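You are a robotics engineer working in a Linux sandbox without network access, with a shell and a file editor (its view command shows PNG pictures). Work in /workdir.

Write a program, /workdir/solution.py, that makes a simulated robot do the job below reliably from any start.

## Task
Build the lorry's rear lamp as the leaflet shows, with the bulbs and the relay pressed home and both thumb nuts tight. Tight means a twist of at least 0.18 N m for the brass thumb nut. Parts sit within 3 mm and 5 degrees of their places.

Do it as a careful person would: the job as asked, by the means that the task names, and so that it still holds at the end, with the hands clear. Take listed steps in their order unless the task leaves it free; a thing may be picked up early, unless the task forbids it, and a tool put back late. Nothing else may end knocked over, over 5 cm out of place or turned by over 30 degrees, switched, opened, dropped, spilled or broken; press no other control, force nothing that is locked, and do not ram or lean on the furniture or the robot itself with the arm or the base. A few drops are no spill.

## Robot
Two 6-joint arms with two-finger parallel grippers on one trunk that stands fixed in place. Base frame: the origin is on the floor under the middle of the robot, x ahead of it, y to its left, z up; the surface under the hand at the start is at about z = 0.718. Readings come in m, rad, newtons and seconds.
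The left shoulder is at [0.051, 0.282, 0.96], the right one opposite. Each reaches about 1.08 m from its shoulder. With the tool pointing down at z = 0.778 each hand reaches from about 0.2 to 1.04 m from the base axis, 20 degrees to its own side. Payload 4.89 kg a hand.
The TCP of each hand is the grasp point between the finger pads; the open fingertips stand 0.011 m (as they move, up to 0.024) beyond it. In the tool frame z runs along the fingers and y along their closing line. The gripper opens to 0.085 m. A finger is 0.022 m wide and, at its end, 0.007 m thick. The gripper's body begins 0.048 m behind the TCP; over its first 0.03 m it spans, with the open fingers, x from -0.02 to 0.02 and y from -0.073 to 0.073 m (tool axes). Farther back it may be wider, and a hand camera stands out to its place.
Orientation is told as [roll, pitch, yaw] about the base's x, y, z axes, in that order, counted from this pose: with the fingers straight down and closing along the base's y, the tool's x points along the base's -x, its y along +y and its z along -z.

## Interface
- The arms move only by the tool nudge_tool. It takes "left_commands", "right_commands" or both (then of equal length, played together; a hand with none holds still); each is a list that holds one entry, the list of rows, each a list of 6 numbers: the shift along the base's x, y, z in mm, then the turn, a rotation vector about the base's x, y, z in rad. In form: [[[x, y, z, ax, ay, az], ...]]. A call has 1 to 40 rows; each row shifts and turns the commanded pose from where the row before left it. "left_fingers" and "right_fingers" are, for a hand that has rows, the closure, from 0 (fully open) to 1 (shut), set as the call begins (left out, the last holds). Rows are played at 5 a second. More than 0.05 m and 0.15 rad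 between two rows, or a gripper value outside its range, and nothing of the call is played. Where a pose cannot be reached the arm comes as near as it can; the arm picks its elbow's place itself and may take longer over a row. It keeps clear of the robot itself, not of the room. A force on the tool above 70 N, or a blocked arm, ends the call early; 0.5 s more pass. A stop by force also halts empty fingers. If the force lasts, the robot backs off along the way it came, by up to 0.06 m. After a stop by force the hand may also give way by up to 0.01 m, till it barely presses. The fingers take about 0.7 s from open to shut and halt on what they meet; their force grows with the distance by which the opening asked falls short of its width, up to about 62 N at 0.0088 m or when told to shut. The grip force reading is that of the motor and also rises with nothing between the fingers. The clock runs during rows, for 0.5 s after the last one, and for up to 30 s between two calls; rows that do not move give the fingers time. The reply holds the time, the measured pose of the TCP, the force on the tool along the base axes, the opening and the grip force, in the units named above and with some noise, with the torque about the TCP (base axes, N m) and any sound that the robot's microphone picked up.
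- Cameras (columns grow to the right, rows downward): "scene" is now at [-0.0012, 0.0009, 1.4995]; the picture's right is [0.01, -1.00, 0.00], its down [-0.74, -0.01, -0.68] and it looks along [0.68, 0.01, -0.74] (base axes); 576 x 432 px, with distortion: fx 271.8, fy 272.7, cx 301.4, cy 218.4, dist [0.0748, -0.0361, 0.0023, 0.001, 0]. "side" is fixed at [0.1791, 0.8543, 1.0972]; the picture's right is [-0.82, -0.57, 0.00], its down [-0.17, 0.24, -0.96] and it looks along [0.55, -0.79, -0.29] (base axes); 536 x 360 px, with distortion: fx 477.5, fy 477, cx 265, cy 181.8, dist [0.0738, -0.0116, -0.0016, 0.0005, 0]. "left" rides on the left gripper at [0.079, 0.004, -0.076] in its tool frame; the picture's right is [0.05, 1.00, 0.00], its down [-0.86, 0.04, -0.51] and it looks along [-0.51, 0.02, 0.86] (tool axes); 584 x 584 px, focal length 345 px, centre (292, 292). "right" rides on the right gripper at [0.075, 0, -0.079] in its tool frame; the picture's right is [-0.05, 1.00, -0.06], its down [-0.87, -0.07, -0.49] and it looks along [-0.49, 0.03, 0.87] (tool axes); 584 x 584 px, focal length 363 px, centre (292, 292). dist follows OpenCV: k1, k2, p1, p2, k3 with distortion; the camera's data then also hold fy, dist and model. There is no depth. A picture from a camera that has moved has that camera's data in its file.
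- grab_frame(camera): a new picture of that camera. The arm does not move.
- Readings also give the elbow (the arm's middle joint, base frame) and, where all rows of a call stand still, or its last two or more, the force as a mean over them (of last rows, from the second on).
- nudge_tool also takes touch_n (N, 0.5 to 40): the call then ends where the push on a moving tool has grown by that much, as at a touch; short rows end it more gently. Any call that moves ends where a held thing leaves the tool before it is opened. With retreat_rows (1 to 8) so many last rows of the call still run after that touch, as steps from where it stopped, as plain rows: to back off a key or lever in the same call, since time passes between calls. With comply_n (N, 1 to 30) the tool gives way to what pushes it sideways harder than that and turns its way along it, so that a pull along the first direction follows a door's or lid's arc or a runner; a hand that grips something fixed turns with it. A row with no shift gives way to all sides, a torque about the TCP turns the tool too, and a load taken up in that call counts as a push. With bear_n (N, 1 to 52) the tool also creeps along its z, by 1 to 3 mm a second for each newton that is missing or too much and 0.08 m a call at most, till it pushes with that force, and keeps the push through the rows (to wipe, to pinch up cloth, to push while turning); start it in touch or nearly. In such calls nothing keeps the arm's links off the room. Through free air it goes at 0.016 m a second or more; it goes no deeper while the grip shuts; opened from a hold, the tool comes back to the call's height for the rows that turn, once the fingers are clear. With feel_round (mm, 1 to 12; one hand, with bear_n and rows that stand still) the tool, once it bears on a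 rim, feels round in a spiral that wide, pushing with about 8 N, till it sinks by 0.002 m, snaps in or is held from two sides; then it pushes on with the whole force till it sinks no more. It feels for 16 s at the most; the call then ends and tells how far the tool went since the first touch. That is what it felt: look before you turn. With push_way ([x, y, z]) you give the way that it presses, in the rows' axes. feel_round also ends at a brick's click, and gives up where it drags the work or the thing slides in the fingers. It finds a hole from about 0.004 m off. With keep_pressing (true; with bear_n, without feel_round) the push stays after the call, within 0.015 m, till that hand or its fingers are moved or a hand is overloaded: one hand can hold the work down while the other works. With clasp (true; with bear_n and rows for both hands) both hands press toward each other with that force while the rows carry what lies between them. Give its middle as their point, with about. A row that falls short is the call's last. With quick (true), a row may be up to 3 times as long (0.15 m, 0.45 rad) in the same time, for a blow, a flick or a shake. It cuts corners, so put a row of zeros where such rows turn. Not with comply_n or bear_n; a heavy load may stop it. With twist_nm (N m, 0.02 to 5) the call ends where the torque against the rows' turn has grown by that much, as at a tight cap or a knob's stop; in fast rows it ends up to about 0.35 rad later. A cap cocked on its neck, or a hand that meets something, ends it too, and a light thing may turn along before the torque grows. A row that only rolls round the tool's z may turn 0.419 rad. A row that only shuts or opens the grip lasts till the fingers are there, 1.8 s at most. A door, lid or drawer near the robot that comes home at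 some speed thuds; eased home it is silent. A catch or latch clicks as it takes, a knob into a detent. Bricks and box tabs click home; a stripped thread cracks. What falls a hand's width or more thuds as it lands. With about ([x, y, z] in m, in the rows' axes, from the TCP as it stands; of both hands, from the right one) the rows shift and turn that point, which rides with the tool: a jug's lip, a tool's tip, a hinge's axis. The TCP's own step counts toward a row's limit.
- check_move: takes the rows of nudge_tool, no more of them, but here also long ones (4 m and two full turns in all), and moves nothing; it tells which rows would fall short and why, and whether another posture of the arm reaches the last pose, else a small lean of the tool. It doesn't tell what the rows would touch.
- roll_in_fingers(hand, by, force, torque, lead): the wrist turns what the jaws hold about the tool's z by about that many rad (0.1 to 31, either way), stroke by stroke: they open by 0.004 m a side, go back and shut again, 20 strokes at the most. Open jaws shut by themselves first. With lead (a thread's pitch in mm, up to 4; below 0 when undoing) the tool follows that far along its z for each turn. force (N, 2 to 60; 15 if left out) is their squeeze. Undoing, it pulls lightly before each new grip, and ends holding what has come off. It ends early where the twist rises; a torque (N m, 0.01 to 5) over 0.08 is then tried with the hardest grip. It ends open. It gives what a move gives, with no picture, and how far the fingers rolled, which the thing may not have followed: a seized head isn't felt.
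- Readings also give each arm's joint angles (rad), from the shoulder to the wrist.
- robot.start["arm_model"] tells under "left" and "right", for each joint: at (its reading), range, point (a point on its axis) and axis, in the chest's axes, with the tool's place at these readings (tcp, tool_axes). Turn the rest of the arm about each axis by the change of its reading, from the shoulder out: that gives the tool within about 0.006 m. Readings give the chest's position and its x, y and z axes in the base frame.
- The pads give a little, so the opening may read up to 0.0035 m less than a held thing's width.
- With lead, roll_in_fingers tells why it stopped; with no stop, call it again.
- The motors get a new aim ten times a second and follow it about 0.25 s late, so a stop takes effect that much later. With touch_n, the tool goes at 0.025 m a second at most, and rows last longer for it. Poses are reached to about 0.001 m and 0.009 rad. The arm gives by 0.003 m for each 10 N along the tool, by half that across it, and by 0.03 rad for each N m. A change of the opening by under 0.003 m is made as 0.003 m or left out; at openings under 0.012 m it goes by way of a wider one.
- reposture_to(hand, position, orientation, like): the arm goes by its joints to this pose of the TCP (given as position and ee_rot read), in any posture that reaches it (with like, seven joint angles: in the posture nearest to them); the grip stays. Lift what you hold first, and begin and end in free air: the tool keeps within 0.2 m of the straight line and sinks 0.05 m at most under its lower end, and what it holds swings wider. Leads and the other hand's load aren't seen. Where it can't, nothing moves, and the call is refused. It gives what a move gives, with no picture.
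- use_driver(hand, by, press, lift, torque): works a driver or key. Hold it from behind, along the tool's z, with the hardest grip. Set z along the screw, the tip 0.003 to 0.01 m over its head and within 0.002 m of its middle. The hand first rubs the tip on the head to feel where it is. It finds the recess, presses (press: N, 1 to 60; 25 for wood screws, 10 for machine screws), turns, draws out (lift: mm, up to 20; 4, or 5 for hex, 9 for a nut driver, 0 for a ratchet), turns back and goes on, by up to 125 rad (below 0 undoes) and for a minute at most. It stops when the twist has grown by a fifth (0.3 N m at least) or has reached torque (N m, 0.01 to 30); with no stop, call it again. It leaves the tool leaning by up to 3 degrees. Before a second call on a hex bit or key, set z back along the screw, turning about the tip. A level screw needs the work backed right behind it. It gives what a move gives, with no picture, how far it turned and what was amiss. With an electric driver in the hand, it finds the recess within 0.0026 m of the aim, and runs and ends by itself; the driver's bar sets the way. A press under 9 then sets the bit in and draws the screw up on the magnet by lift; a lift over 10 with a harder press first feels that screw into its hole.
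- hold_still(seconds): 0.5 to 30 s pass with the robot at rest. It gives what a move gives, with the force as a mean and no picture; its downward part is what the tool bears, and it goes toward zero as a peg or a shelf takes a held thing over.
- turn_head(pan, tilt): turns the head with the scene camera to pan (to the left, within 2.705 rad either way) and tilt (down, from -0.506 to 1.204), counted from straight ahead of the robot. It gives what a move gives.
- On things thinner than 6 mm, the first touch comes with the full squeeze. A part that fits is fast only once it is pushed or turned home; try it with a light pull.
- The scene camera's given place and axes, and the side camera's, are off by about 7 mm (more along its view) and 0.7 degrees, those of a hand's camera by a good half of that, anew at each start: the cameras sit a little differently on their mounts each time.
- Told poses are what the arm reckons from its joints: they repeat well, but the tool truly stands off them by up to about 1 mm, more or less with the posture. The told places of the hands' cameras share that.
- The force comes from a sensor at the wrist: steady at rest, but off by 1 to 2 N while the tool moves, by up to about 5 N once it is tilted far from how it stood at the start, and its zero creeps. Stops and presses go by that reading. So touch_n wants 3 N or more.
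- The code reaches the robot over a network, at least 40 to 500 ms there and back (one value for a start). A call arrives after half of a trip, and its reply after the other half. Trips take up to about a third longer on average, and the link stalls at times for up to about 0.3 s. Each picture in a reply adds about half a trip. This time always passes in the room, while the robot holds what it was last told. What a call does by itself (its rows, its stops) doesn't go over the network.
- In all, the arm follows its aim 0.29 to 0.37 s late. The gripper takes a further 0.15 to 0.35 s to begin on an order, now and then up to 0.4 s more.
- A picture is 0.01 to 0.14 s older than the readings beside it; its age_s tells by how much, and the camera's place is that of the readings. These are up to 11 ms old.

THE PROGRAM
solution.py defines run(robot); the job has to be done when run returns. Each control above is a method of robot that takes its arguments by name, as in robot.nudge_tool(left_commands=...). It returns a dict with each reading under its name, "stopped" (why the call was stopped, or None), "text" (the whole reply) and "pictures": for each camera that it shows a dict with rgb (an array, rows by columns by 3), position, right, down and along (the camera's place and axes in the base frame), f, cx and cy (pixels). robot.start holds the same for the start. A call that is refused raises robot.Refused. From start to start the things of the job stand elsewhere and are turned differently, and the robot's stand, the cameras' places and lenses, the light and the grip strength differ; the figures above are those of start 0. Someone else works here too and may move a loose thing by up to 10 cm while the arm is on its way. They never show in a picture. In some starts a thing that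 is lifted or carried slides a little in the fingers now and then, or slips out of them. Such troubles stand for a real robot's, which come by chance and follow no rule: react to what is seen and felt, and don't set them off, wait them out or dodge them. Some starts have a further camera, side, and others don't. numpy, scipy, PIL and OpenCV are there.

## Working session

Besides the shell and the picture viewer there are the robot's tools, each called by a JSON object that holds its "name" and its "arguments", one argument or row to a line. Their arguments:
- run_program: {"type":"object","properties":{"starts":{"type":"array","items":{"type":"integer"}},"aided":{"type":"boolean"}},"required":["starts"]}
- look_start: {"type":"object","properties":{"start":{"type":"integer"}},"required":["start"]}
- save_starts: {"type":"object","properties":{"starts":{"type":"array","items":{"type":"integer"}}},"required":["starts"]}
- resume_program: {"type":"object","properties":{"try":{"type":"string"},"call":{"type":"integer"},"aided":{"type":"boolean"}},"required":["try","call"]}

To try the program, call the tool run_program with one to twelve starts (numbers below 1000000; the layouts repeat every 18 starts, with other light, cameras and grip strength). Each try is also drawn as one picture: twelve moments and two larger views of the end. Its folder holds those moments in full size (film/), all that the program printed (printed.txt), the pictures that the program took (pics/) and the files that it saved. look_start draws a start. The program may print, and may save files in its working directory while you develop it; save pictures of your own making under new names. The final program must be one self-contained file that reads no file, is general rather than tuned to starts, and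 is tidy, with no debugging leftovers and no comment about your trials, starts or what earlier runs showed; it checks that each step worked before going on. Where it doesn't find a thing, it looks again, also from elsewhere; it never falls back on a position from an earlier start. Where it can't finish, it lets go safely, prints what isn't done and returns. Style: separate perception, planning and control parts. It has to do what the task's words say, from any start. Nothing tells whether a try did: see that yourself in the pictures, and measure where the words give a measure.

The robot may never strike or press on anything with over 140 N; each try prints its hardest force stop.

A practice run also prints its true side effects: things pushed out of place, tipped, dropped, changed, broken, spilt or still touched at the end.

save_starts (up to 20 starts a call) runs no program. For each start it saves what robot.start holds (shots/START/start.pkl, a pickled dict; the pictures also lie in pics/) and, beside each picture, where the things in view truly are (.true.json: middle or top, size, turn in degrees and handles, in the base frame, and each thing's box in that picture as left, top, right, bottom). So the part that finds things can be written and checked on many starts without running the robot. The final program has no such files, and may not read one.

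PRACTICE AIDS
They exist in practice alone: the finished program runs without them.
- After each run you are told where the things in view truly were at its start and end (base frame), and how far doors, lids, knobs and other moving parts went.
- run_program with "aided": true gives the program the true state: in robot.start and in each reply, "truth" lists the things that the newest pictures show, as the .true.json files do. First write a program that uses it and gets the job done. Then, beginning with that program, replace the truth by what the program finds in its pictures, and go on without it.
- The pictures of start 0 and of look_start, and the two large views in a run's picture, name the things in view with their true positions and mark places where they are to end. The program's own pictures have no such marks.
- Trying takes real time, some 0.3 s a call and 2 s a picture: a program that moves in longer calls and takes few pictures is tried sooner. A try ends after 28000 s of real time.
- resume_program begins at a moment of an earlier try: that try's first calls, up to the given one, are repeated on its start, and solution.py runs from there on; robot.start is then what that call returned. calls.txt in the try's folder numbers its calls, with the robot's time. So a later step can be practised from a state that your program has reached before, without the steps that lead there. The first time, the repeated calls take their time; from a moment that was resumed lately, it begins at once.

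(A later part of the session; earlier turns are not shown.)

```bash
cd /workdir && cat src/e_parts.py src/m_scout.py
```

```text
# ======================================================================================
# Perception: the loose parts
# ======================================================================================

CONVINCING = {"reflector": 0.19, "bulb": 0.19, "lens": 0.25, "bezel": 0.25, "thumb nut": 0.38, "relay": 0.2}


class Part:
    """One part of the kit: its kind, where it is (None while that isn't known) and the views that show it there."""

    def __init__(self, kind, colour=None):
        self.kind, self.colour = kind, colour
        self.pose, self.views, self.seated = None, [], False

    middle = property(lambda self: self.kind.middle(self.pose))

    def solids(self):
        return [solid.placed(self.pose, 0 if self.seated else MM) for solid in self.kind.body] if self.pose else []

    def is_at(self, pose):
        skews = [norm(rotvec_of(self.pose.R.T @ (pose @ spin).R)) for spin in self.kind.spins]
        skew = angle_between(self.pose.z, pose.z) if self.kind.is_round else min(skews)
        return norm(self.middle - self.kind.middle(pose)) < 3.5 * MM and skew < 6 * DEG


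def best_views(views, point, radius, count, obstacles=None):
    """Those views that show this point and what lies round it, the nearest and steepest first."""
    def shows(view):
        if view.depth(point) < 0.05 or not view.sees(point):
            return False
        sight = point + np.arange(0.012, 0.16, 0.008)[:, None] * unit(view.eye.p - point)
        return obstacles is None or obstacles.distances(sight).min() > 0

    def merit(view):
        way = view.eye.p - point
        return view.sees(point + ring(radius, 0, count=12)).mean() ** 2 * unit(way)[2] / norm(way)

    return list(itertools.islice(filter(shows, sorted(views, key=merit, reverse=True)), count))


def colour_of(kind, pose, views):
    """The name of the colour that a part at this pose shows."""
    points = kind.middle(pose) + lattice(*[(axis, 0.007, 0.003) for axis in (EX, EY, EZ)])
    pixels = np.vstack([view.colours(points)[view.sees(points)] for view in views] + [np.zeros((1, 3))])
    hue, saturation, _ = cv2.cvtColor(np.float32([[np.median(pixels, axis=0)]]), cv2.COLOR_RGB2HSV)[0, 0]
    if saturation < 0.4:
        return "white"
    return "blue" if 190 < hue < 270 else "amber" if 17 < hue < 70 else "red" if not 17 < hue < 330 else "other"


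def along_stripes(kit, pose, views, turns):
    """Turns a bulb about its globe until its axis runs along the streaks of light on its cap."""
    across, up = np.meshgrid(np.arange(-6.5, 6.6, 0.25), np.arange(4, 16.1, 0.25))
    turns, start, state = np.array(turns).T, pose, np.zeros(len(turns))
    for _ in range(3):
        normal, right = np.eye(len(state)), -state
        for view in views:
            front = unit(np.cross(pose.z, np.cross(view.eye.p - pose.p, pose.z)))
            side = np.cross(front, pose.z)
            points = pose.p + kit.mm * np.dstack([across, np.sqrt(7.6 ** 2 - across ** 2), up]) @ [side, front, pose.z]
            if view.sees(points).all() and unit(view.eye.p - pose.p) @ pose.z < 0.85:
                rise, slope = (g[3:-3, 3:-3] for g in np.gradient(blur(view.colours(points).mean(2), 1.5)))
                skew = -(rise * slope).sum() / ((slope * slope).sum() + 1)
                weight = min(60 * (slope * slope).sum() / (((rise + skew * slope) ** 2).sum() + 1), 4000)
                effect = front @ turns
                normal, right = normal + weight * np.outer(effect, effect), right + weight * skew * effect
        state = state + np.linalg.solve(normal, right)
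        pose = start.turned(turn(turns @ state), kit.bulb.middle(start))
    return pose


def tumbling(kind, pose):
    """The axes about which a part's turning shows."""
    return [pose.x, pose.y] if kind.is_round else [pose.x, pose.y, pose.z]


def fit_part(kit, kind, pose, views, shifts, turns):
    pose, score = fit(kind.shape, pose, views, freedoms(shifts, turns))
    if kind is kit.bulb and len(turns):
        pose, _ = fit(kit.globe, along_stripes(kit, pose, views, turns), views, freedoms(shifts), (2.0, 1.3, 1.0))
    return pose, score


def refine(site, kind, pose, views):
    """Fits a part from a near guess; where it is all but flat on the surface or in a socket, it is taken to be so."""
    kit = site.kit
    pose, score = fit_part(kit, kind, pose, views, 0.005 * np.eye(3), [0.15 * axis for axis in tumbling(kind, pose)])
    middle = kind.middle(pose)
    if kind.is_round:
        tilt = min(kind.tilts, key=lambda t: abs(t * DEG - angle_between(pose.z, EZ))) * DEG
        onto = swing(pose.z, heading(bearing(pose.z)) * np.sin(tilt) + EZ * np.cos(tilt))
    else:
        onto = swing(max(np.vstack([pose.R.T, -pose.R.T]), key=lambda axis: axis[2]), EZ)
    tidy = [Pose(socket.p, swing(pose.z, EZ) @ pose.R) for socket in site.sockets(kind) if pose.z[2] > 0.8]
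    tidy += [kind.resting(onto @ pose.R, site.floor(middle))] * int(norm(rotvec_of(onto)) < (10 if kind is kit.bulb else 25) * DEG)
    for level in tidy:
        if norm(kind.middle(level) - middle) < 6 * MM:
            turns = [] if kind.is_round and abs(level.z[2]) > 0.99 else [0.15 * EZ]
            level, level_score = fit_part(kit, kind, level, views, [0.004 * EX, 0.004 * EY], turns)
            if level_score > (0.6 if kind is kit.bulb else 0.82) * score:
                return level, level_score
    return pose, score


def by_its_blades(site, pose, views):
    """Turns the relay's all but cubic case the way round that its blades show. Gives its pose and match."""
    kit = site.kit

    def blades_seen(at):
        total = -0.1 * norm(at.R - pose.R)
        for view in views:
            line = Outline(kit.blades, at, view)
            case = cv2.convexHull(view.project(at.to_world(kit.relay.shape.solids[0])).astype(np.float32))[:, 0]
            hidden = inside_hull(case, line.uv, -3) & (at.to_local(view.eye.p)[2] > 0)
            total += (line.evidence(line.uv, 1.0) - 0.15)[~hidden & (at.to_local(line.points)[:, 2] < -MM)].sum()
        return total

    ways = [pose.turned(pose.R @ way @ pose.R.T, kit.relay.middle(pose))
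            for way in Rotation.create_group("O").as_matrix()]
    return max((refine(site, kit.relay, way, views) for way in ways), key=lambda found: blades_seen(found[0]))


def pin_down(site, kind, guess, views):
    """Fits a part from a rough guess, also where it leans on an edge. Gives its pose and match."""
    about, starts = kind.middle(guess), [guess]
    leans = [heading(angle) * 14 * DEG for angle in np.arange(8) * np.pi / 4]
    if kind is site.kit.bulb:
        leans = [EZ * yaw * DEG for yaw in range(20, 360, 20)]
    elif kind is site.kit.bezel:
        leans = [EZ * yaw * DEG for yaw in (-2.5, -1.2, 1.2, 2.5)]
        starts = [guess.shifted(guess.x * x * site.kit.mm) for x, _ in SOCKETS]
    guesses = starts + [start.turned(turn(lean), about) for start in starts for lean in leans]
    ray = unit(views[0].eye.p - about)
    shifts = lattice((EX, 4.6 * MM, 1.5 * MM), (EY, 4.6 * MM, 1.5 * MM), (ray, 0.0121, 0.003))
    pose, _ = search(kind.shape, guesses, views, shifts,
                     lambda at: freedoms(0.004 * np.eye(3), [0.15 * axis for axis in tumbling(kind, at)]))
    return refine(site, kind, pose, views)


def examine(site, part, views):
    """A part's pose as close views show it, or None if they don't show it where it was thought to be."""
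    pose, score = pin_down(site, part.kind, part.pose, views)
    if part.kind is site.kit.relay and all(norm(pose.p - socket.p) > 6 * MM for socket in site.sockets(part.kind)):
        pose, score = by_its_blades(site, pose, views)
    if score > CONVINCING[part.kind.name] and part.colour in (None, colour_of(part.kind, pose, views)):
        return pose
    return None


def sightings(site, kind, views, tiles, guesses):
    """Rough poses at which the pictures may show a part of this kind, the likeliest first."""
    square = lattice((site.frame.x, 0.049, 0.003), (site.frame.y, 0.049, 0.003))
    side, found = round(len(square) ** 0.5), []
    for tile in tiles:
        shown, shifts = best_views(views, tile, 0.065, 2), site.floor(tile + square) - tile
        poses = [guess.shifted(tile) for guess in guesses]
        scores = np.array([scan(kind.shape, pose, shown, shifts, 1.8, 7.0) for pose in poses])
        best = scores.max(0)
        peaks = (ndimage.maximum_filter(best.reshape(side, side), 11).ravel() == best) & (best > 0.04)
        found += [(best[i], poses[scores[:, i].argmax()].shifted(shifts[i])) for i in np.flatnonzero(peaks)]
    return [pose for _, pose in sorted(found, key=lambda sighting: -sighting[0])]


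def shine(pose, views):
    """The contrast on a bulb's cap, from 0 to 1."""
    points = pose.to_world(lattice((EX, 0.005, 0.001), (EY, 0.005, 0.001), (EZ, 0.006, 0.002)) + 0.01 * EZ)
    dark, light = np.array([np.percentile(view.colours(points).mean(1), (8, 92)) for view in views]).T
    return float(np.median((light - dark) / (light + 10)))


def find_parts(site, parts, views, tiles, tilts, ruled_out=()):
    """Searches the tiles for these parts, all of one kind, and notes where they are likely to be."""
    kit, kind, obstacles, spots, fits = site.kit, parts[0].kind, site.obstacles(), list(ruled_out), []
    rests = kind.rests(tilts)
    if kind is kit.bezel:
        rests = [rest.shifted(EZ * np.ptp(RIBS[0][2]) * kit.mm) for rest in rests]
    holders = site.holders.get(kind, [])
    for guess in holders + sightings(site, kind, views, tiles, rests):
        spot = kind.middle(guess)
        if obstacles.distances(spot[None])[0] < -2 * MM or any(norm(spot - other) < 0.012 for other in spots):
            continue
        shown = best_views(views, spot, kind.radius, 3, obstacles)
        if shown and any(part.colour in (None, colour_of(kind, guess, shown)) for part in parts):
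            pose, score = pin_down(site, kind, guess, shown)
            fits.append((score * (0.5 + shine(pose, shown) if kind is kit.bulb else 1), pose, shown))
            spots.append(spot)
            if len(fits) > len(holders) + 2 * len(parts) + 3:
                break
    for score, pose, shown in sorted(fits, key=lambda found: -found[0]):
        colour = colour_of(kind, pose, shown)
        part = next((part for part in parts if not part.pose and part.colour in (None, colour)), None)
        is_free = site.obstacles().distances(kind.middle(pose)[None])[0] > -2 * MM
        if part and is_free and score > 0.8 * CONVINCING[kind.name]:
            part.pose, part.views = pose, shown


def seen_at(kit, kind, pose, view):
    """Whether one picture shows a part within about two millimetres of this pose."""
    shape = kit.globe if kind is kit.bulb else kind.shape
    ray = unit(kind.middle(pose) - view.eye.p)
    across = unit(cross(ray, view.eye.y))
    found, score = fit(shape, pose, [view], freedoms([0.002 * across, 0.002 * cross(ray, across)]))
    return score > 0.6 * CONVINCING[kind.name] and norm(found.p - pose.p) < 2.2 * MM


def in_the_hand(kind, held, view):
    """A held part's pose in tool axes: as it was, unless the picture shows that it has slid or swung."""
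    tool, pose = view.tool, view.tool @ held
    pinch = tool.to_world(0.015 * EZ)
    guesses = [pose.turned(turn(tool.y * angle * DEG), pinch) for angle in range(-32, 33, 8)]
    shifts = lattice((tool.x, 0.014, 0.0012), (tool.z, 0.014, 0.0012))
    free = freedoms([0.002 * tool.x, 0.001 * tool.y, 0.002 * tool.z], [0.05 * tool.y])
    _, staying = fit(kind.shape, pose, [view], freedoms([0.001 * tool.y, 0.001 * view.eye.y]), (1.5, 1.0))
    moved, moving = search(kind.shape, guesses, [view], shifts, free, spread=1.8)
    return tool.inverse() @ moved if moving > 1.25 * staying + 0.06 else held


class Scout:
    """Takes the cameras to where they are needed and keeps the site up to date."""

    # For the left hand: x and y in the housing's drawing, distance, yaw, tilts about the base's x and y, picture row.
    CALIBRATION = [(-20, 0, 0.30, 0, 0, 0, 0.0), (-20, 0, 0.25, 0, 0, -22, -0.25), (-20, 0, 0.25, 0, -25, 0, -0.25),
                   (-20, 0, 0.21, 0, 0, 0, -0.45), (-20, 0, 0.27, -80, 0, 0, -0.25), (-20, 0, 0.25, -150, 0, 0, -0.25),
                   (-20, 0, 0.25, -40, 0, 15, -0.25), (-20, 0, 0.25, 70, 0, 0, -0.25), (-30, -170, 0.35, 0, 0, 15, -0.2),
                   (-220, -120, 0.35, 0, 0, 15, -0.2), (-220, 80, 0.35, 0, 0, 15, -0.2)]
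    SURVEY = [(-60, 130), (-60, -190), (-260, -170), (-430, -150), (-430, 50), (-250, 40), (-290, 240), (-440, 240)]

    def __init__(self, robot, arms):
        self.robot, self.arms, self.site = robot, arms, None

    def look(self, hand, target, distance, yaw=0, tilt=(0, 0), row=-0.25):
        """A list of one view of the target, or of none if the hand can't get one."""
        mirror = hand.arm.outward[1]
        tool = plan_view(hand.arm, hand.camera, self.site, target, distance, mirror * yaw * DEG,
                         np.array([mirror * tilt[0], tilt[1], 0]) * DEG, row)
        if tool is None:
            return []
        self.arms.travel(hand, tool, self.site.skyline(), OPEN)
        return [hand.look()]

    def overview(self):
        """The head camera's picture and the housing's rough pose in it."""
        for head in (None, (0.0, 0.85), (0.25, 0.75), (-0.25, 0.95)):
            if head:
                self.robot.turn_head(pan=head[0], tilt=head[1])
            view = View(self.robot.grab_frame(camera="scene")["pictures"]["scene"])
            pose, score = spot_housing(view, TABLE_HEIGHT + 0.02)
            if score > 0.4:
                return view, pose
        raise Trouble("the lamp's housing is not to be seen")

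    def measure_housing(self, hand):
        """Calibrates a hand's camera on the housing. Gives the housing's pose and the kit's scale."""
        views, mirror = [], hand.arm.outward[1]
        for more in (0.0, 0.04):
            for x, y, distance, yaw, *tilt, row in self.CALIBRATION:
                views += self.look(hand, self.site.at(mirror * x, y).p, distance + more, yaw, tilt, row)
            hand.mount_error, pose, scale, scores = calibrate(views, self.site.frame)
            if (scores > 0.35).sum() >= 7:
                return pose, scale
        raise Trouble("the lamp's housing can't be measured")

    def set_up(self):
        """Finds the housing, what stands round it, and the parts."""
        for hand in self.arms.hands:
            self.arms.park(hand)
        overview, pose = self.overview()
        self.site, views = Site(pose, Kit(0.97)), []
        for hand in reversed(self.arms.hands):
            pose, scale = self.measure_housing(hand)
            if views:
                hand.bias = self.site.frame.p - pose.p
                hand.aim = hand.aim.shifted(hand.bias)
                yaw = bearing(pose.x + self.site.frame.x)
                pose, scale = Pose(self.site.frame.p, turn(EZ * yaw)), (scale + self.site.kit.scale) / 2
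            self.site = Site(pose, Kit(scale))
            self.arms.skyline = self.site.skyline()
            views += self.survey(hand)
        site = self.site
        site.others = [find_leaflet(site, best_views(views, site.at(0, 230).p, 0.2, 8))] + find_cloth(site, overview)
        self.find_missing(site.parts, views, self.tiles())
        return site

    def survey(self, hand, yaw=0):
        return [view for x, y in self.SURVEY
                for view in self.look(hand, self.site.at(hand.arm.outward[1] * x, y, -15).p, 0.3, yaw, (0, 15), -0.2)]

    def tiles(self):
        return self.site.floor(np.array([self.site.at(x, y).p for x in range(-495, 590, 90)
                                         for y in range(-300, 420, 90) if abs(x) > 160 or y < 250]))

    def find_missing(self, parts, views, tiles, ruled_out=()):
        """Searches for those of the parts whose place isn't known: first as they usually lie, then any way up."""
        for usual, kind in itertools.product((True, False), dict.fromkeys(part.kind for part in parts)):
            missing = [part for part in parts if part.kind is kind and not part.pose]
            tilts = kind.tilts[:1] if usual else kind.tilts[1:]
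            if kind is self.site.kit.bezel:
                where = tiles[np.linalg.norm(tiles - self.site.at(0, 100).p, axis=1) < 0.16]
            else:
                where = tiles
            if missing and tilts:
                find_parts(self.site, missing, views, where, tilts, ruled_out)

    def search(self, part, attempt, tried):
        """Looks for a part: first round where it last was, then all over the table."""
        tiles = self.tiles()
        if attempt < 2 and tried:
            hand, spot = self.arms.nearest(tried[0]), self.site.floor(tried[0])
            views = [view for yaw, tilt in ((-45, 15), (45, 15), (0, -10))
                     for view in self.look(hand, spot, 0.3, yaw + 50 * attempt, (0, tilt), -0.15)]
            tiles = tiles[np.linalg.norm(tiles - spot, axis=1) < 0.19]
        else:
            views = [view for hand in self.arms.hands for view in self.survey(hand, 30 * (attempt % 3 - 1))]
        self.find_missing([part], views, tiles, tried[1:])

    def close_ups(self, part):
        """A steep view of a part, and a slanting one from the side on which its tilt shows best."""
        hand, distance = self.arms.nearest(part.middle), 0.175 + 0.55 * part.kind.radius
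        across = hand.arm.outward[1] * wrap(2 * bearing(part.pose.z) + np.pi) / 2 / DEG
        yaw = across if abs(part.pose.z[2]) < 0.7 else 30
        slanting = self.look(hand, part.middle, distance + 0.02, yaw, (0, -20), -0.2)
        return self.look(hand, part.middle, distance, yaw - np.copysign(70, yaw), (0, 0), -0.3) + slanting

    def inspect(self, part):
        """Measures a part from close by, and searches for it if it isn't where it was."""
        tried = []
        for attempt in range(5):
            if part.pose:
                tried.append(part.middle)
                part.views = self.close_ups(part)
                part.pose = examine(self.site, part, part.views) if part.views else None
                if part.pose:
                    return
            if attempt < 4:
                self.search(part, attempt, tried)
        raise Trouble(f"a {part.kind.name} is not to be found")
```

```bash
cd /workdir && cat src/g_reach.py src/h_plans.py dev/trace.py dev/logger.py dev/mk.sh dev/lg.sh dev/sh.py dev/lib.py
```

```text
# ======================================================================================
# Planning: what an arm reaches, and what is in its way
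# ======================================================================================

class Arm:
    """The links of one arm, measured off the robot's own model of it."""

    def __init__(self, model, chest):
        point, axis = chest.to_world(model["point"]), np.array(model["axis"]) @ chest.R.T
        self.shoulder = point[0]
        self.length = sum(norm(cross(point[j] - point[i], axis[1])) for i, j in ((1, 3), (3, 4)))
        self.offset = (point[5] - point[0]) @ axis[1]
        self.wrist = norm(cross(point[6] - point[5], axis[6]))
        self.hand = norm(cross(chest.to_world(model["tcp"]) - point[5], axis[5]))
        self.roll_limit = model["range"][6][1]
        self.outward = EY * np.sign(self.shoulder[1])
        self.berth = Pose((0.45, 0, 1.0) + 0.5 * self.outward, TOOL_DOWN)

    def wrist_axes(self, p, z):
        """The normal of the arm's plane, and the way from the first wrist joint to the tool's axis."""
        out = flat(p - self.hand * z - self.shoulder)
        normal = heading(bearing(out) + np.arccos(np.clip(self.offset / norm(out), -1, 1)))
        return normal, unit(cross(z, normal))

    def roll(self, tool):
        back = -self.wrist_axes(tool.p, tool.z)[1]
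        return float(np.arctan2(cross(back, tool.x) @ tool.z, back @ tool.x))

    def pose(self, p, z, roll):
        x = turn(z * roll) @ -self.wrist_axes(p, z)[1]
        return Pose(p, np.column_stack([x, cross(z, x), z]))

    def spare(self, tool):
        """How much farther the arm could stretch at this pose; below zero where it is out of reach."""
        normal, ahead = self.wrist_axes(tool.p, tool.z)
        span = tool.p - self.hand * tool.z - self.wrist * ahead - self.offset * normal - self.shoulder
        if abs(self.roll(tool)) > self.roll_limit - 0.2 or abs(normal @ tool.z) > 0.9:
            return -1.0
        other_hand = norm(flat(tool.p - self.berth.p * (1, -1, 1)))
        return min(self.length - 0.012 - norm(span), norm(flat(span)) - 0.12, other_hand - 0.24,
                   tool.p @ self.outward + 0.38)

    def balls(self, tool):
        """The wrist and the forearm's end as rows of x, y, z, radius."""
        normal, ahead = self.wrist_axes(tool.p, tool.z)
        joint = tool.p - self.hand * tool.z - self.wrist * ahead
        centres = [joint + ahead * k for k in (-0.02, 0.04)] + [joint - self.offset * normal * k for k in (0.4, 0.8, 1.1)]
        return np.column_stack([centres, np.full(len(centres), 0.048)])

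    def between(self, a, b, stride, swivel=0.12):
        """Poses from a to b, no farther apart than stride and swivel, along which the wrist never winds up."""
        rolls, tilt = (self.roll(a), self.roll(b)), rotvec_of(swing(a.z, b.z))
        sweep = angle_between(self.wrist_axes(a.p, a.z)[0], self.wrist_axes(b.p, b.z)[0])
        count = int(max(norm(b.p - a.p) / stride, (abs(rolls[1] - rolls[0]) + 1.5 * norm(tilt) + sweep) / swivel)) + 1
        return [self.pose(a.p + t * (b.p - a.p), turn(t * tilt) @ a.z, rolls[0] + t * (rolls[1] - rolls[0]))
                for t in np.arange(1, count + 1) / count]


@functools.lru_cache(None)
def hand_balls(opening_mm):
    """The hand as rows of x, y, z, radius in tool axes: points on the fingers, balls in its body and camera."""
    sections = finger_sections(opening_mm * MM)
    at = np.r_[0, 1, 1.25, 1.5, 1.75, 2, 3, 4, 4.25, 4.5, 4.75, 5]
    slices = np.column_stack([np.interp(at, np.arange(len(sections)), column) for column in sections.T])
    rows = [(half * i, side * y, z, 0) for z, half, inner, outer in slices
            for i in (-1, -0.5, 0, 0.5, 1) for y in (inner, outer) for side in (1, -1)]
    rows += [(0, y, -0.068, 0.02) for y in (-0.02, 0, 0.02)]
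    rows += [(0, 0, z, 0.044) for z in np.arange(-0.125, -0.28, -0.035)]
    rows += [(x, y, -0.1, 0.023) for x in (0.082, 0.05, -0.04) for y in (-0.008, 0.008)]
    return np.array(rows)


def room_for(arm, tool, opening, obstacles, load=None, beside=False):
    """The least gap between the obstacles and the wrist, the hand and its load (points in tool axes).

    With `beside`, what lies wholly below the hand doesn't count.
    """
    balls = hand_balls(round(opening / MM))
    if load is not None:
        balls = np.vstack([balls, np.pad(load, ((0, 0), (0, 1)))])
    balls = np.vstack([np.column_stack([tool.to_world(balls[:, :3]), balls[:, 3]]), arm.balls(tool)])
    gaps = obstacles.distances(balls[:, :3], balls[:, 2].min() if beside else -np.inf) - balls[:, 3]
    return float(gaps.min())


def route(arm, start, goal, obstacles, opening, load=None):
    """Corners of a way up from the start, across and down to the goal: the lowest one that is clear."""
    def gap(tool):
        return room_for(arm, tool, opening, obstacles, load) if arm.spare(tool) > -0.01 else -1.0

    def raised(tool, height):
        up = tool.shifted(EZ * max(height - tool.p[2], 0))
        return up.shifted(unit(flat(arm.shoulder - up.p)) * np.clip(-1.3 * arm.spare(up), 0, 0.06))

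    wanted, best = min(0.025, 0.9 * gap(start), 0.9 * gap(goal)), (-np.inf, None)
    for drawn_in, rise in itertools.product((0, 0.12), (0, 0.025, 0.05, 0.08, 0.12, 0.18)):
        height = max(start.p[2], goal.p[2]) + rise
        corners = [raised(start, height), raised(goal, height), goal]
        if drawn_in:
            corners[1:1] = [corner.shifted(-drawn_in * EX) for corner in corners[:2]]
        least = np.inf
        for a, b in zip([start] + corners, corners):
            least = min([least] + [gap(tool) for tool in arm.between(a, b, 0.025, 0.25)])
        if least >= wanted:
            return corners
        if least > best[0]:
            best = least, corners
    return best[1]


# ======================================================================================
# Planning: views, grips and where to put things
# ======================================================================================

def plan_view(arm, camera, site, target, distance, yaw, tilt, row):
    """A tool pose from which the hand's camera sees the target, as near to this distance, yaw and tilt as can be."""
    skyline, screens = site.skyline(), Obstacles(site.others)
    sideways = cross(unit(flat(target - arm.shoulder)), EZ)
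    choices = itertools.product((0, 8, 16, 24, 32, 40, 50), (0, 20, -20, 40, -40, 65, -65, 90, -90, 130, -130),
                                (0, 15, 30, 50, 80))
    for lean, spin, farther in sorted(choices, key=lambda choice: 2 * choice[0] + abs(choice[1]) + 0.5 * choice[2]):
        R = turn(sideways * lean * DEG) @ turn(EZ * (yaw + spin * DEG)) @ turn(tilt) @ TOOL_DOWN
        tool = Pose(target - R @ (unit(camera.R @ [0, row, 1]) * (distance + farther * MM) + camera.p), R)
        sight = np.linspace(target, tool.to_world(camera.p), 20)[5:]
        if arm.spare(tool) > 0 and room_for(arm, tool, OPEN, skyline) > 0.012 and screens.distances(sight).min() > 0.005:
            return tool
    return None


Stance = namedtuple("Stance", "cost tool opening")
Transfer = namedtuple("Transfer", "cost arm grip pick put place")


def way_up(tool):
    """The direction nearest to straight up that runs along the finger pads."""
    return unit(EZ - tool.y * tool.y[2])


def strain(arm, tool):
    """How awkward a pose is for an arm."""
    tilt = np.arccos(np.clip(-tool.z[2], -1, 1))
    spare = arm.spare(tool) if tilt < 62 * DEG and abs(tool.y[2]) < 0.5 else -1
    if spare < 0:
        return np.inf
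    return ((tilt / (40 * DEG)) ** 2 + 0.4 * (arm.roll(tool) / np.pi) ** 2 + max(0, 1 - spare / 0.03)
            + max(0, -2 * arm.outward @ tool.p))


def best_stance(arm, tools, width, obstacles, shunned=()):
    """Of these tool poses round a thing of this width, the easiest and least crowded, with the opening to use."""
    best = Stance(np.inf, None, None)
    for cost, tool in sorted(((strain(arm, tool), tool) for tool in tools), key=lambda option: option[0]):
        if cost + 0.15 >= best.cost:
            break
        cost += sum(3 for other in shunned if norm(other.p - tool.p) < 0.015 and norm(other.R - tool.R) < 0.5)
        shut = room_for(arm, tool, width, obstacles)
        if shut < 1.2 * MM:
            continue
        for margin, price in ((16 * MM, 0.0), (10 * MM, 0.3), (6 * MM, 1.2)) if width else ((0, 0),):
            opening = min(width + margin, OPEN)
            beside = min(room_for(arm, tool.shifted(way_up(tool) * rise), opening, obstacles, beside=True)
                         for rise in (0, 0.025))
            total = cost + price + (2 * MM / shut) ** 2 + (5 * MM / max(beside, 1e-6)) ** 2
            if total < best.cost and beside > 1.2 * MM:
                best = Stance(total, tool, opening)
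            if beside > 9 * MM:
                break
    return best


def stances(holds, kind, pose, obstacles, shunned=()):
    """For each pair of arm and grip that can have a part at this pose, the best way to."""
    if kind.is_round:
        pose = Pose(pose.p, turn(EZ * bearing(pose.z)) @ turn(EY * angle_between(pose.z, EZ)))
    spun = [pose @ spin for spin in kind.spins]
    found = {(arm, grip): best_stance(arm, [at @ grip.pose for at in spun], grip.width, obstacles, shunned)
             for arm, grip in holds}
    return {hold: stance for hold, stance in found.items() if stance.tool}


def transfers(picks, puts, place):
    return [Transfer(grip.cost + pick.cost + puts[arm, grip].cost, arm, grip, pick, puts[arm, grip], place)
            for (arm, grip), pick in picks.items() if (arm, grip) in puts]


def elbow_room(site, part):
    """How far a part's middle is from the nearest thing beside it."""
    if not part.pose:
        return -1.0
    return site.obstacles(part).distances(part.middle[None], above=site.floor(part.middle)[2] + MM)[0]


def free_spots(site, part, near):
    """Roomy points of the table in front of the board, the nearest first."""
    spots = site.floor(np.array([site.at(x, y).p for x in range(-330, 331, 55) for y in (-160, -210)]))
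    room = site.obstacles(part).distances(spots + 3 * MM * EZ, above=spots[0, 2] + MM)
    costs = np.linalg.norm(spots - near, axis=1) + 10 * np.maximum(0.085 - room, 0)
    return spots[np.argsort(costs)]


def stopovers(site, part):
    """Poses in the open in which a part can be put down for a new grip: as it rests now, or on its side."""
    kind, pose, spot = part.kind, part.pose, free_spots(site, part, part.middle)[0]
    spin = np.round(np.arctan2(pose.y[2], -pose.x[2]) / (90 * DEG)) * 90 * DEG
    tilts = {min(kind.tilts, key=lambda tilt: abs(tilt - near)) for near in (90, angle_between(pose.z, EZ) / DEG)}
    return [kind.resting(turn(EZ * yaw * DEG) @ turn(EY * tilt * DEG) @ turn(EZ * spin), spot)
            for tilt in sorted(tilts) for yaw in (90, 135, 180, 225, 270)[:1 if tilt % 180 == 0 else None]]


def plan_transfer(arms, site, part, seat, shunned=()):
    """The next leg of a part's way to its seat: straight there, or to where it can be gripped better.

    The relay goes by way of its pocket, because only an upright hand has room at its socket.
    """
    kind, obstacles, detour, goals = part.kind, site.obstacles(part), 3.0, [seat]
    if kind is site.kit.relay and part.pose.z[2] < 0.9:
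        goals = [Place(pocket.turned(turn(EZ * yaw * DEG)), BLADES * site.kit.mm)
                 for pocket in site.holders[kind] for yaw in range(0, 360, 90)]
    holds = list(itertools.product(arms, kind.grips))
    picks = stances(holds, kind, part.pose, obstacles, shunned)

    def puts(these):
        return [(stances(these, kind, goal.pose.shifted(EZ * goal.release), obstacles), goal) for goal in goals]

    options = [(leg.cost, leg) for end in puts(picks) for leg in transfers(picks, *end)]
    if min((cost for cost, _ in options), default=np.inf) > 2.5 * detour:
        ends = puts(holds)
        for pose in stopovers(site, part):
            there = stances(holds, kind, pose, obstacles)
            onward = min((leg.cost for end in ends for leg in transfers(there, *end)), default=40.0)
            options += [(leg.cost + detour + onward, leg) for leg in transfers(picks, there, Place(pose))]
    return min(options, key=lambda option: option[0], default=(0, None))[1]


def clear_of(tool, kind, pose):
    """The pose on the way up from a grip at which the fingertips are well above the part."""
    top = pose.to_world(kind.points)[:, 2].max()
    tips = tool.to_world(hand_balls(0)[:, :3])[:, 2].min()
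    return tool.shifted(way_up(tool) * (top - tips + 0.016))


def aligned(arm, tool, kind, held, goal, opening, obstacles):
    """The tool pose nearest to this one that brings a part, as it now sits in the hand, to its goal; or None."""
    now = tool @ held
    target = Pose(goal.p, swing(now.z, goal.z) @ now.R if kind.is_round else goal.R)
    for spin in sorted(kind.spins, key=lambda spin: -spin.x[0]):
        option = target @ spin @ held.inverse()
        if arm.spare(option) > -0.005 and room_for(arm, option, opening, obstacles) > -1.5 * MM:
            return option
    return None

import time as _time
MID={'bezel':5,'lens':28,'reflector':13,'relay':9.5,'thumb nut':7.5,'bulb':23.5}
_R=[None]; _SITE=[None]
def vs_truth(kind,pose):
    if pose is None: return 'None'
    site=_SITE[0]; m=pose.to_world([0,0,MID[kind.name]*site.kit.mm]); ts=[t for t in (_R[0].truth or []) if kind.name in t['name']]
    o='at%s t%.0f'%(site.drawn(m).round(1),angle_between(pose.z,EZ)/DEG)
    if ts:
        t=min(ts,key=lambda t:norm(m-t['centre'])); o+=' err%s T%s'%(((m-t['centre'])*1000).round(1),t['tilt'])
    return ' '.join(o.split())
def _wrap(owner,name,after=None,before=None):
    f=owner[name] if isinstance(owner,dict) else getattr(owner,name)
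    def g(*a,**k):
        if before: before(*a,**k)
        t=_time.process_time()
        try: r=f(*a,**k)
        except (Mishap,Trouble) as e:
            log('!!',name,type(e).__name__,e,'#%d'%_R[0].n); raise
        if after: after(r,*a,**k)
        return r
    owner.__setitem__(name,g) if isinstance(owner,dict) else setattr(owner,name,g)
G=globals()
def _n(): return '#%d'%_R[0].n
def _ex(r,site,part,views): _SITE[0]=site; log('EXAMINE',_n(),part.kind.name,vs_truth(part.kind,r),'s%.2f'%match(part.kind.shape,r,views) if r else 'was '+vs_truth(part.kind,part.pose)); _keep('examine',kind=part.kind.name,guess=part.pose,pose=r)
_wrap(G,'examine',_ex)
def _seen(r,kit,kind,pose,view):
    shape=kit.globe if kind is kit.bulb else kind.shape; ray=unit(kind.middle(pose)-view.eye.p); ac=unit(cross(ray,view.eye.y))
    P,s=fit(shape,pose,[view],freedoms([0.002*ac,0.002*cross(ray,ac)]))
    log('SEEN' if r else 'NOTSEEN',_n(),kind.name,vs_truth(kind,pose),'s%.2f'%s,((P.p-pose.p)*1000).round(1)); _keep('seen',kind=kind.name,pose=pose,r=r)
_wrap(G,'seen_at',_seen)
def _inh(r,kind,held,view):
    log('INHAND',_n(),kind.name,vs_truth(kind,view.tool@held),'s%.2f'%match(kind.shape,view.tool@held,[view]),'' if r is held else 'MOVED '+vs_truth(kind,view.tool@r)+' s%.2f'%match(kind.shape,view.tool@r,[view])); _keep('inhand',kind=kind.name,held=held,pose=r)
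_wrap(G,'in_the_hand',_inh)
def _pl(p,arms,site,part,seat,shunned=()):
    log('PLAN',part.kind.name,p and '%s c%.1f tilt%d/%d w%.0f op%.0f/%.0f %s'%('LR'[arms.index(p.arm)],p.cost,round(angle_between(p.pick.tool.z,-EZ)/DEG),round(angle_between(p.put.tool.z,-EZ)/DEG),p.grip.width*1000,p.pick.opening*1000,p.put.opening*1000,'seat' if p.place is seat else site.drawn(p.place.pose.p).round()))
_wrap(G,'plan_transfer',_pl)
_KF=open('keep.pkl','wb')
def _keep(what,**k): _pk.dump((what,_R[0].n,{a:((b.p,b.R) if isinstance(b,Pose) else b) for a,b in k.items()}),_KF); _KF.flush()
def _su(site,sc):
    _SITE[0]=site; log('SITE',site.frame.p*1000,bearing(site.frame.x)/DEG,site.kit.scale,[h.bias*1000 for h in sc.arms.hands])
    _keep('site',frame=site.frame,scale=site.kit.scale,**{h.side:h.mount_error for h in sc.arms.hands},bias={h.side:h.bias for h in sc.arms.hands})
    keep=_R[0].truth; _R[0].truth=list(_R[0].all.values())
    for p in site.parts: log('FOUND',p.kind.name,vs_truth(p.kind,p.pose))
    _R[0].truth=keep
_wrap(Scout,'set_up',_su)
_wrap(Scout,'measure_housing',lambda r,s,h:log('CAL',_n(),h.side,r[0].p*1000,bearing(r[0].x)/DEG,r[1]))
_wrap(Scout,'search',lambda r,s,part,attempt,tried:log('SEARCH',_n(),attempt,part.kind.name,vs_truth(part.kind,part.pose)))
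for _m in ('take','set_down','press_home','tighten','bring'): _wrap(Fitter,_m)
_wrap(Fitter,'lower',lambda r,s,hand,tool,rim,reach:log('LOWER',_n(),r,((hand.tool.p-tool.p)*1000).round(1)))
_wrap(G,'do_step',before=lambda f,kind,colour,seat:log('==== STEP',kind.name,colour or '',_n(),'t%.0f'%f.arms.hands[0].readings['time']))
_run=run
def run(robot):
    _R[0]=Logged(robot)
    try: _run(_R[0])
    except Exception:
        import traceback; log(traceback.format_exc()); raise
    log('END')


import pickle as _pk
np.set_printoptions(precision=2,suppress=True,linewidth=220)
_LOG=open('log.txt','w')
def log(*a): print(*a,file=_LOG,flush=True)
class Logged:
    def __init__(s,r):
        s.all={}; s.r=r; s.Refused=r.Refused; s.n=0; s.f=open('calls.pkl','wb'); s.start=r.start; s.truth=r.start.get('truth'); s.dump('start',{},r.start)
    def dump(s,name,kw,rep):
        rep=dict(rep)
        if rep.get('pictures'): rep['pictures']={c:dict(p,rgb=cv2.imencode('.png',np.ascontiguousarray(p['rgb']))[1]) for c,p in rep['pictures'].items()}
        _pk.dump((name,kw,rep),s.f); s.f.flush()
    def __getattr__(s,name):
        def f(**kw):
            rep=getattr(s.r,name)(**kw); s.n+=1; s.dump(name,kw,rep)
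            if name=='grab_frame': s.truth=rep.get('truth'); s.all.update({(t['name'],tuple(t['centre'])):t for t in s.truth or []})
            h=kw.get('hand') or ('left' if 'left_commands' in kw else 'right' if 'right_commands' in kw else None)
            o={k:(round(v,3) if isinstance(v,float) else v) for k,v in kw.items() if 'commands' not in k and k!='hand'}
            t='  #%d %s %s'%(s.n,name[:5],o or '')
            if h and h+'_position' in rep:
                if h+'_commands' in kw: t+=' %drows'%len(kw[h+'_commands'][0])
                ex={k:v for k,v in rep.items() if not k.startswith(('left','right','chest','head','time','stopped','text','pictures','truth'))}
                t+=' %s t%.0f p%s r%s F%s T%s op%.1f g%.0f %s %s'%(h[0],rep['time'],np.array(rep[h+'_position'])*1000,np.round(np.array(rep[h+'_ee_rot'])/DEG,1),np.array(rep[h+'_wrist_force']),np.array(rep[h+'_wrist_torque']),rep[h+'_opening']*1000,rep[h+'_gripper_force'],ex or '',(rep['stopped'] or '').replace("; the commanded pose now lies on the row's line, as far along as the tool got",''))
            log(' '.join(t.split()))
            return rep
        return f
cd /workdir; if [ "$1" = final ]; then cat src/*.py > solution.py; else cat src/*.py dev/logger.py dev/trace.py $1 > solution.py; fi; python3 -m py_compile solution.py
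cd /workdir; R=$(ls -d runs/$1* | tail -1); grep -v -E "(nudge +[0-9]+rows.*F\[ ?-?[01]\.[0-9]? +-?[01]\.[0-9]? +-?[01]\..* g[0-9]+$|grab_)" $R/log.txt | sed -e 's/the force on the tool changed by as much as was asked/TOUCH/; s/; the commanded pose is now the measured one//; s/stopped in row/@/; s/(left hand)//; s/(right hand)//' | cut -c1-${2:-300}
exec(open('/workdir/dev/lib.py').read())
run=os.path.basename(sorted(glob.glob('/workdir/runs/'+sys.argv[1]+'*'))[-1]); C=calls(run); cols=int(sys.argv[2]); W=int(sys.argv[3]); ims=[]
for a in sys.argv[4:] or [str(i) for i,c in enumerate(C) if c[0]=='grab_frame']:
    n,*c=a.split(':'); im=unpic(list(C[int(n)][2]['pictures'].values())[0])['rgb'][:,:,::-1]
    if c: x,y,r=map(int,c[0].split(',')); im=im[max(y-r,0):y+r,max(x-r,0):x+r]
    im=cv2.resize(im,(W,W*im.shape[0]//im.shape[1]),interpolation=cv2.INTER_AREA if W<im.shape[1] else cv2.INTER_CUBIC); cv2.putText(im,n,(3,14),0,.5,(0,255,255),1); ims.append(im)
sheet(ims,cols)
import glob,pickle,sys,os
for _f in sorted(glob.glob('/workdir/src/[a-y]_*.py')): exec(compile(open(_f).read(),_f,'exec'))
np.set_printoptions(precision=2,suppress=True,linewidth=200)
R0=np.diag([-1.,1.,-1.])
CAL=pickle.load(open('/workdir/dev/cal.pkl','rb'))
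def mount(e): return Pose(e[:3]*1e-3,turn(e[3:6]*1e-3))
def load(f,h,m=Pose()):
    d=pickle.load(open(f,'rb')); l=d['last']
    v=View(d['pic'],m,Pose(l[h+'_position'],Rotation.from_euler('xyz',l[h+'_ee_rot']).as_matrix()@R0),l[h+'_opening']); v.d=d
    return v
def draw(view,items,zoom=3,size=None,label='',mask=False):
    """crop round first item with outline dots"""
    lines=[Outline(s,p,view,5) for s,p in items]
    uv=np.vstack([l.uv for l in lines]+[view.project(items[0][1].p)[None]]); c=(uv.min(0)+uv.max(0))/2; r=np.ptp(uv,axis=0).max()/2*1.15+8
    W=size or int(2*r*zoom); z=W/(2*r)
    M=np.array([[z,0,W/2-c[0]*z],[0,z,W/2-c[1]*z]]); src=view.rgb[:,:,::-1].copy()
    if mask: src[...,2]=np.where(view.clear>0,src[...,2],np.minimum(src[...,2].astype(int)+50,255))
    im=cv2.warpAffine(src,M,(W,W),flags=cv2.INTER_CUBIC)
    for l in lines:
        for p,e in zip(l.uv,l.evidence(l.uv)):
            q=(M@np.r_[p,1]*16).round().astype(int); cv2.circle(im,tuple(q),18,(0,255,0) if e>0.4 else (255,0,255),-1,cv2.LINE_AA,4)
    cv2.putText(im,label,(3,14),0,.5,(0,255,255),1,cv2.LINE_AA)
    return im
def sheet(ims,cols,out='/workdir/pics/m.png'):
    ims=list(ims); H=max(i.shape[0] for i in ims);W=max(i.shape[1] for i in ims)
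    ims=[cv2.copyMakeBorder(i,0,H-i.shape[0],0,W-i.shape[1],cv2.BORDER_CONSTANT) for i in ims]
    while len(ims)%cols: ims.append(np.zeros_like(ims[0]))
    cv2.imwrite(out,np.vstack([np.hstack(ims[i:i+cols]) for i in range(0,len(ims),cols)]))
def calls(run):
    out=[]; f=open('/workdir/runs/%s/calls.pkl'%run,'rb')
    while True:
        try: out.append(pickle.load(f))
        except EOFError: return out
def unpic(p): return dict(p,rgb=cv2.imdecode(p['rgb'],1))
exec(open('/workdir/dev/cals.txt').read())
def cal(s,h):
    c=np.array(CALS[s,h]); return Pose(c[:3],turn(c[3:6])),Pose(c[6:9],turn(EZ*c[9])),Kit(c[10])
def views_of(run,mounts=None):
    s=int(run.split('start')[1]); rd={}; out={}
    for i,(n,kw,rep) in enumerate(calls(run)):
        if n!='grab_frame': rd.update(rep)
        elif kw['camera'] in ('left','right'):
            h=kw['camera']; m=mounts[h] if mounts else cal(s,h)[0]
            v=View(unpic(rep['pictures'][h]),m,Pose(rd[h+'_position'],Rotation.from_euler('xyz',rd[h+'_ee_rot']).as_matrix()@R0),rd[h+'_opening']); v.truth=rep.get('truth'); v.side=h; v.n=i; out[i]=v
    return out
def crop(v,c,r,W=300):
    uv=v.project(np.array(c)); k=r*v.f[0]/v.depth(np.array(c)); z=W/2/k
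    return cv2.warpAffine(v.rgb[:,:,::-1].copy(),np.array([[z,0,W/2-uv[0]*z],[0,z,W/2-uv[1]*z]]),(W,W),flags=cv2.INTER_CUBIC)
def dataset(run):
    L=open('/workdir/runs/%s/log.txt'%run).read().split('\n'); C={}
    for l in L:
        if l.startswith('CAL'): c=np.array(eval(l[l.index('['):l.index(']')+1])); C[l.split()[1]]=(Pose(c[:3],turn(c[3:6])),Pose(c[6:9],turn(EZ*c[9])),c[10])
    V=views_of(run,{h:c[0] for h,c in C.items()}); T={}
    for l in L:
        if l.startswith('VIEW'): w=l.split(); V[int(w[1])].tag=w[2:]
    for v in V.values():
        for t in v.truth:
            if any(k in t['name'] for k in ('reflector','bulb','lens','nut','relay','bezel','leaflet','housing')) and not any(norm(np.array(t['centre'])-u['centre'])<0.004 for u in T.values()): T[len(T)]=t
    return list(V.values()),C,list(T.values())
def ds(s):
    run=[os.path.basename(os.path.dirname(f)) for f in glob.glob('/workdir/runs/*_start%d/cal2.pkl'%s)][0]
    V,_,T=dataset(run); C=pickle.load(open('/workdir/runs/%s/cal2.pkl'%run,'rb'))
    S=Pose((C['left'][2]+C['right'][2])/2,C['left'][3])
    for v in V:
        c=C[v.side]; v.told=v.told.shifted(S.p-c[2]); v.tool=v.tool.shifted(S.p-c[2]); v.eye=v.told@Pose(c[0],c[1]); v.mask_hand()
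    return V,S,Kit((C['left'][4]+C['right'][4])/2),T
def closeups(V,t): return [v for v in V if v.tag[0]=='close' and norm(np.array(eval(v.tag[2]))-t['centre'])<0.004]
```

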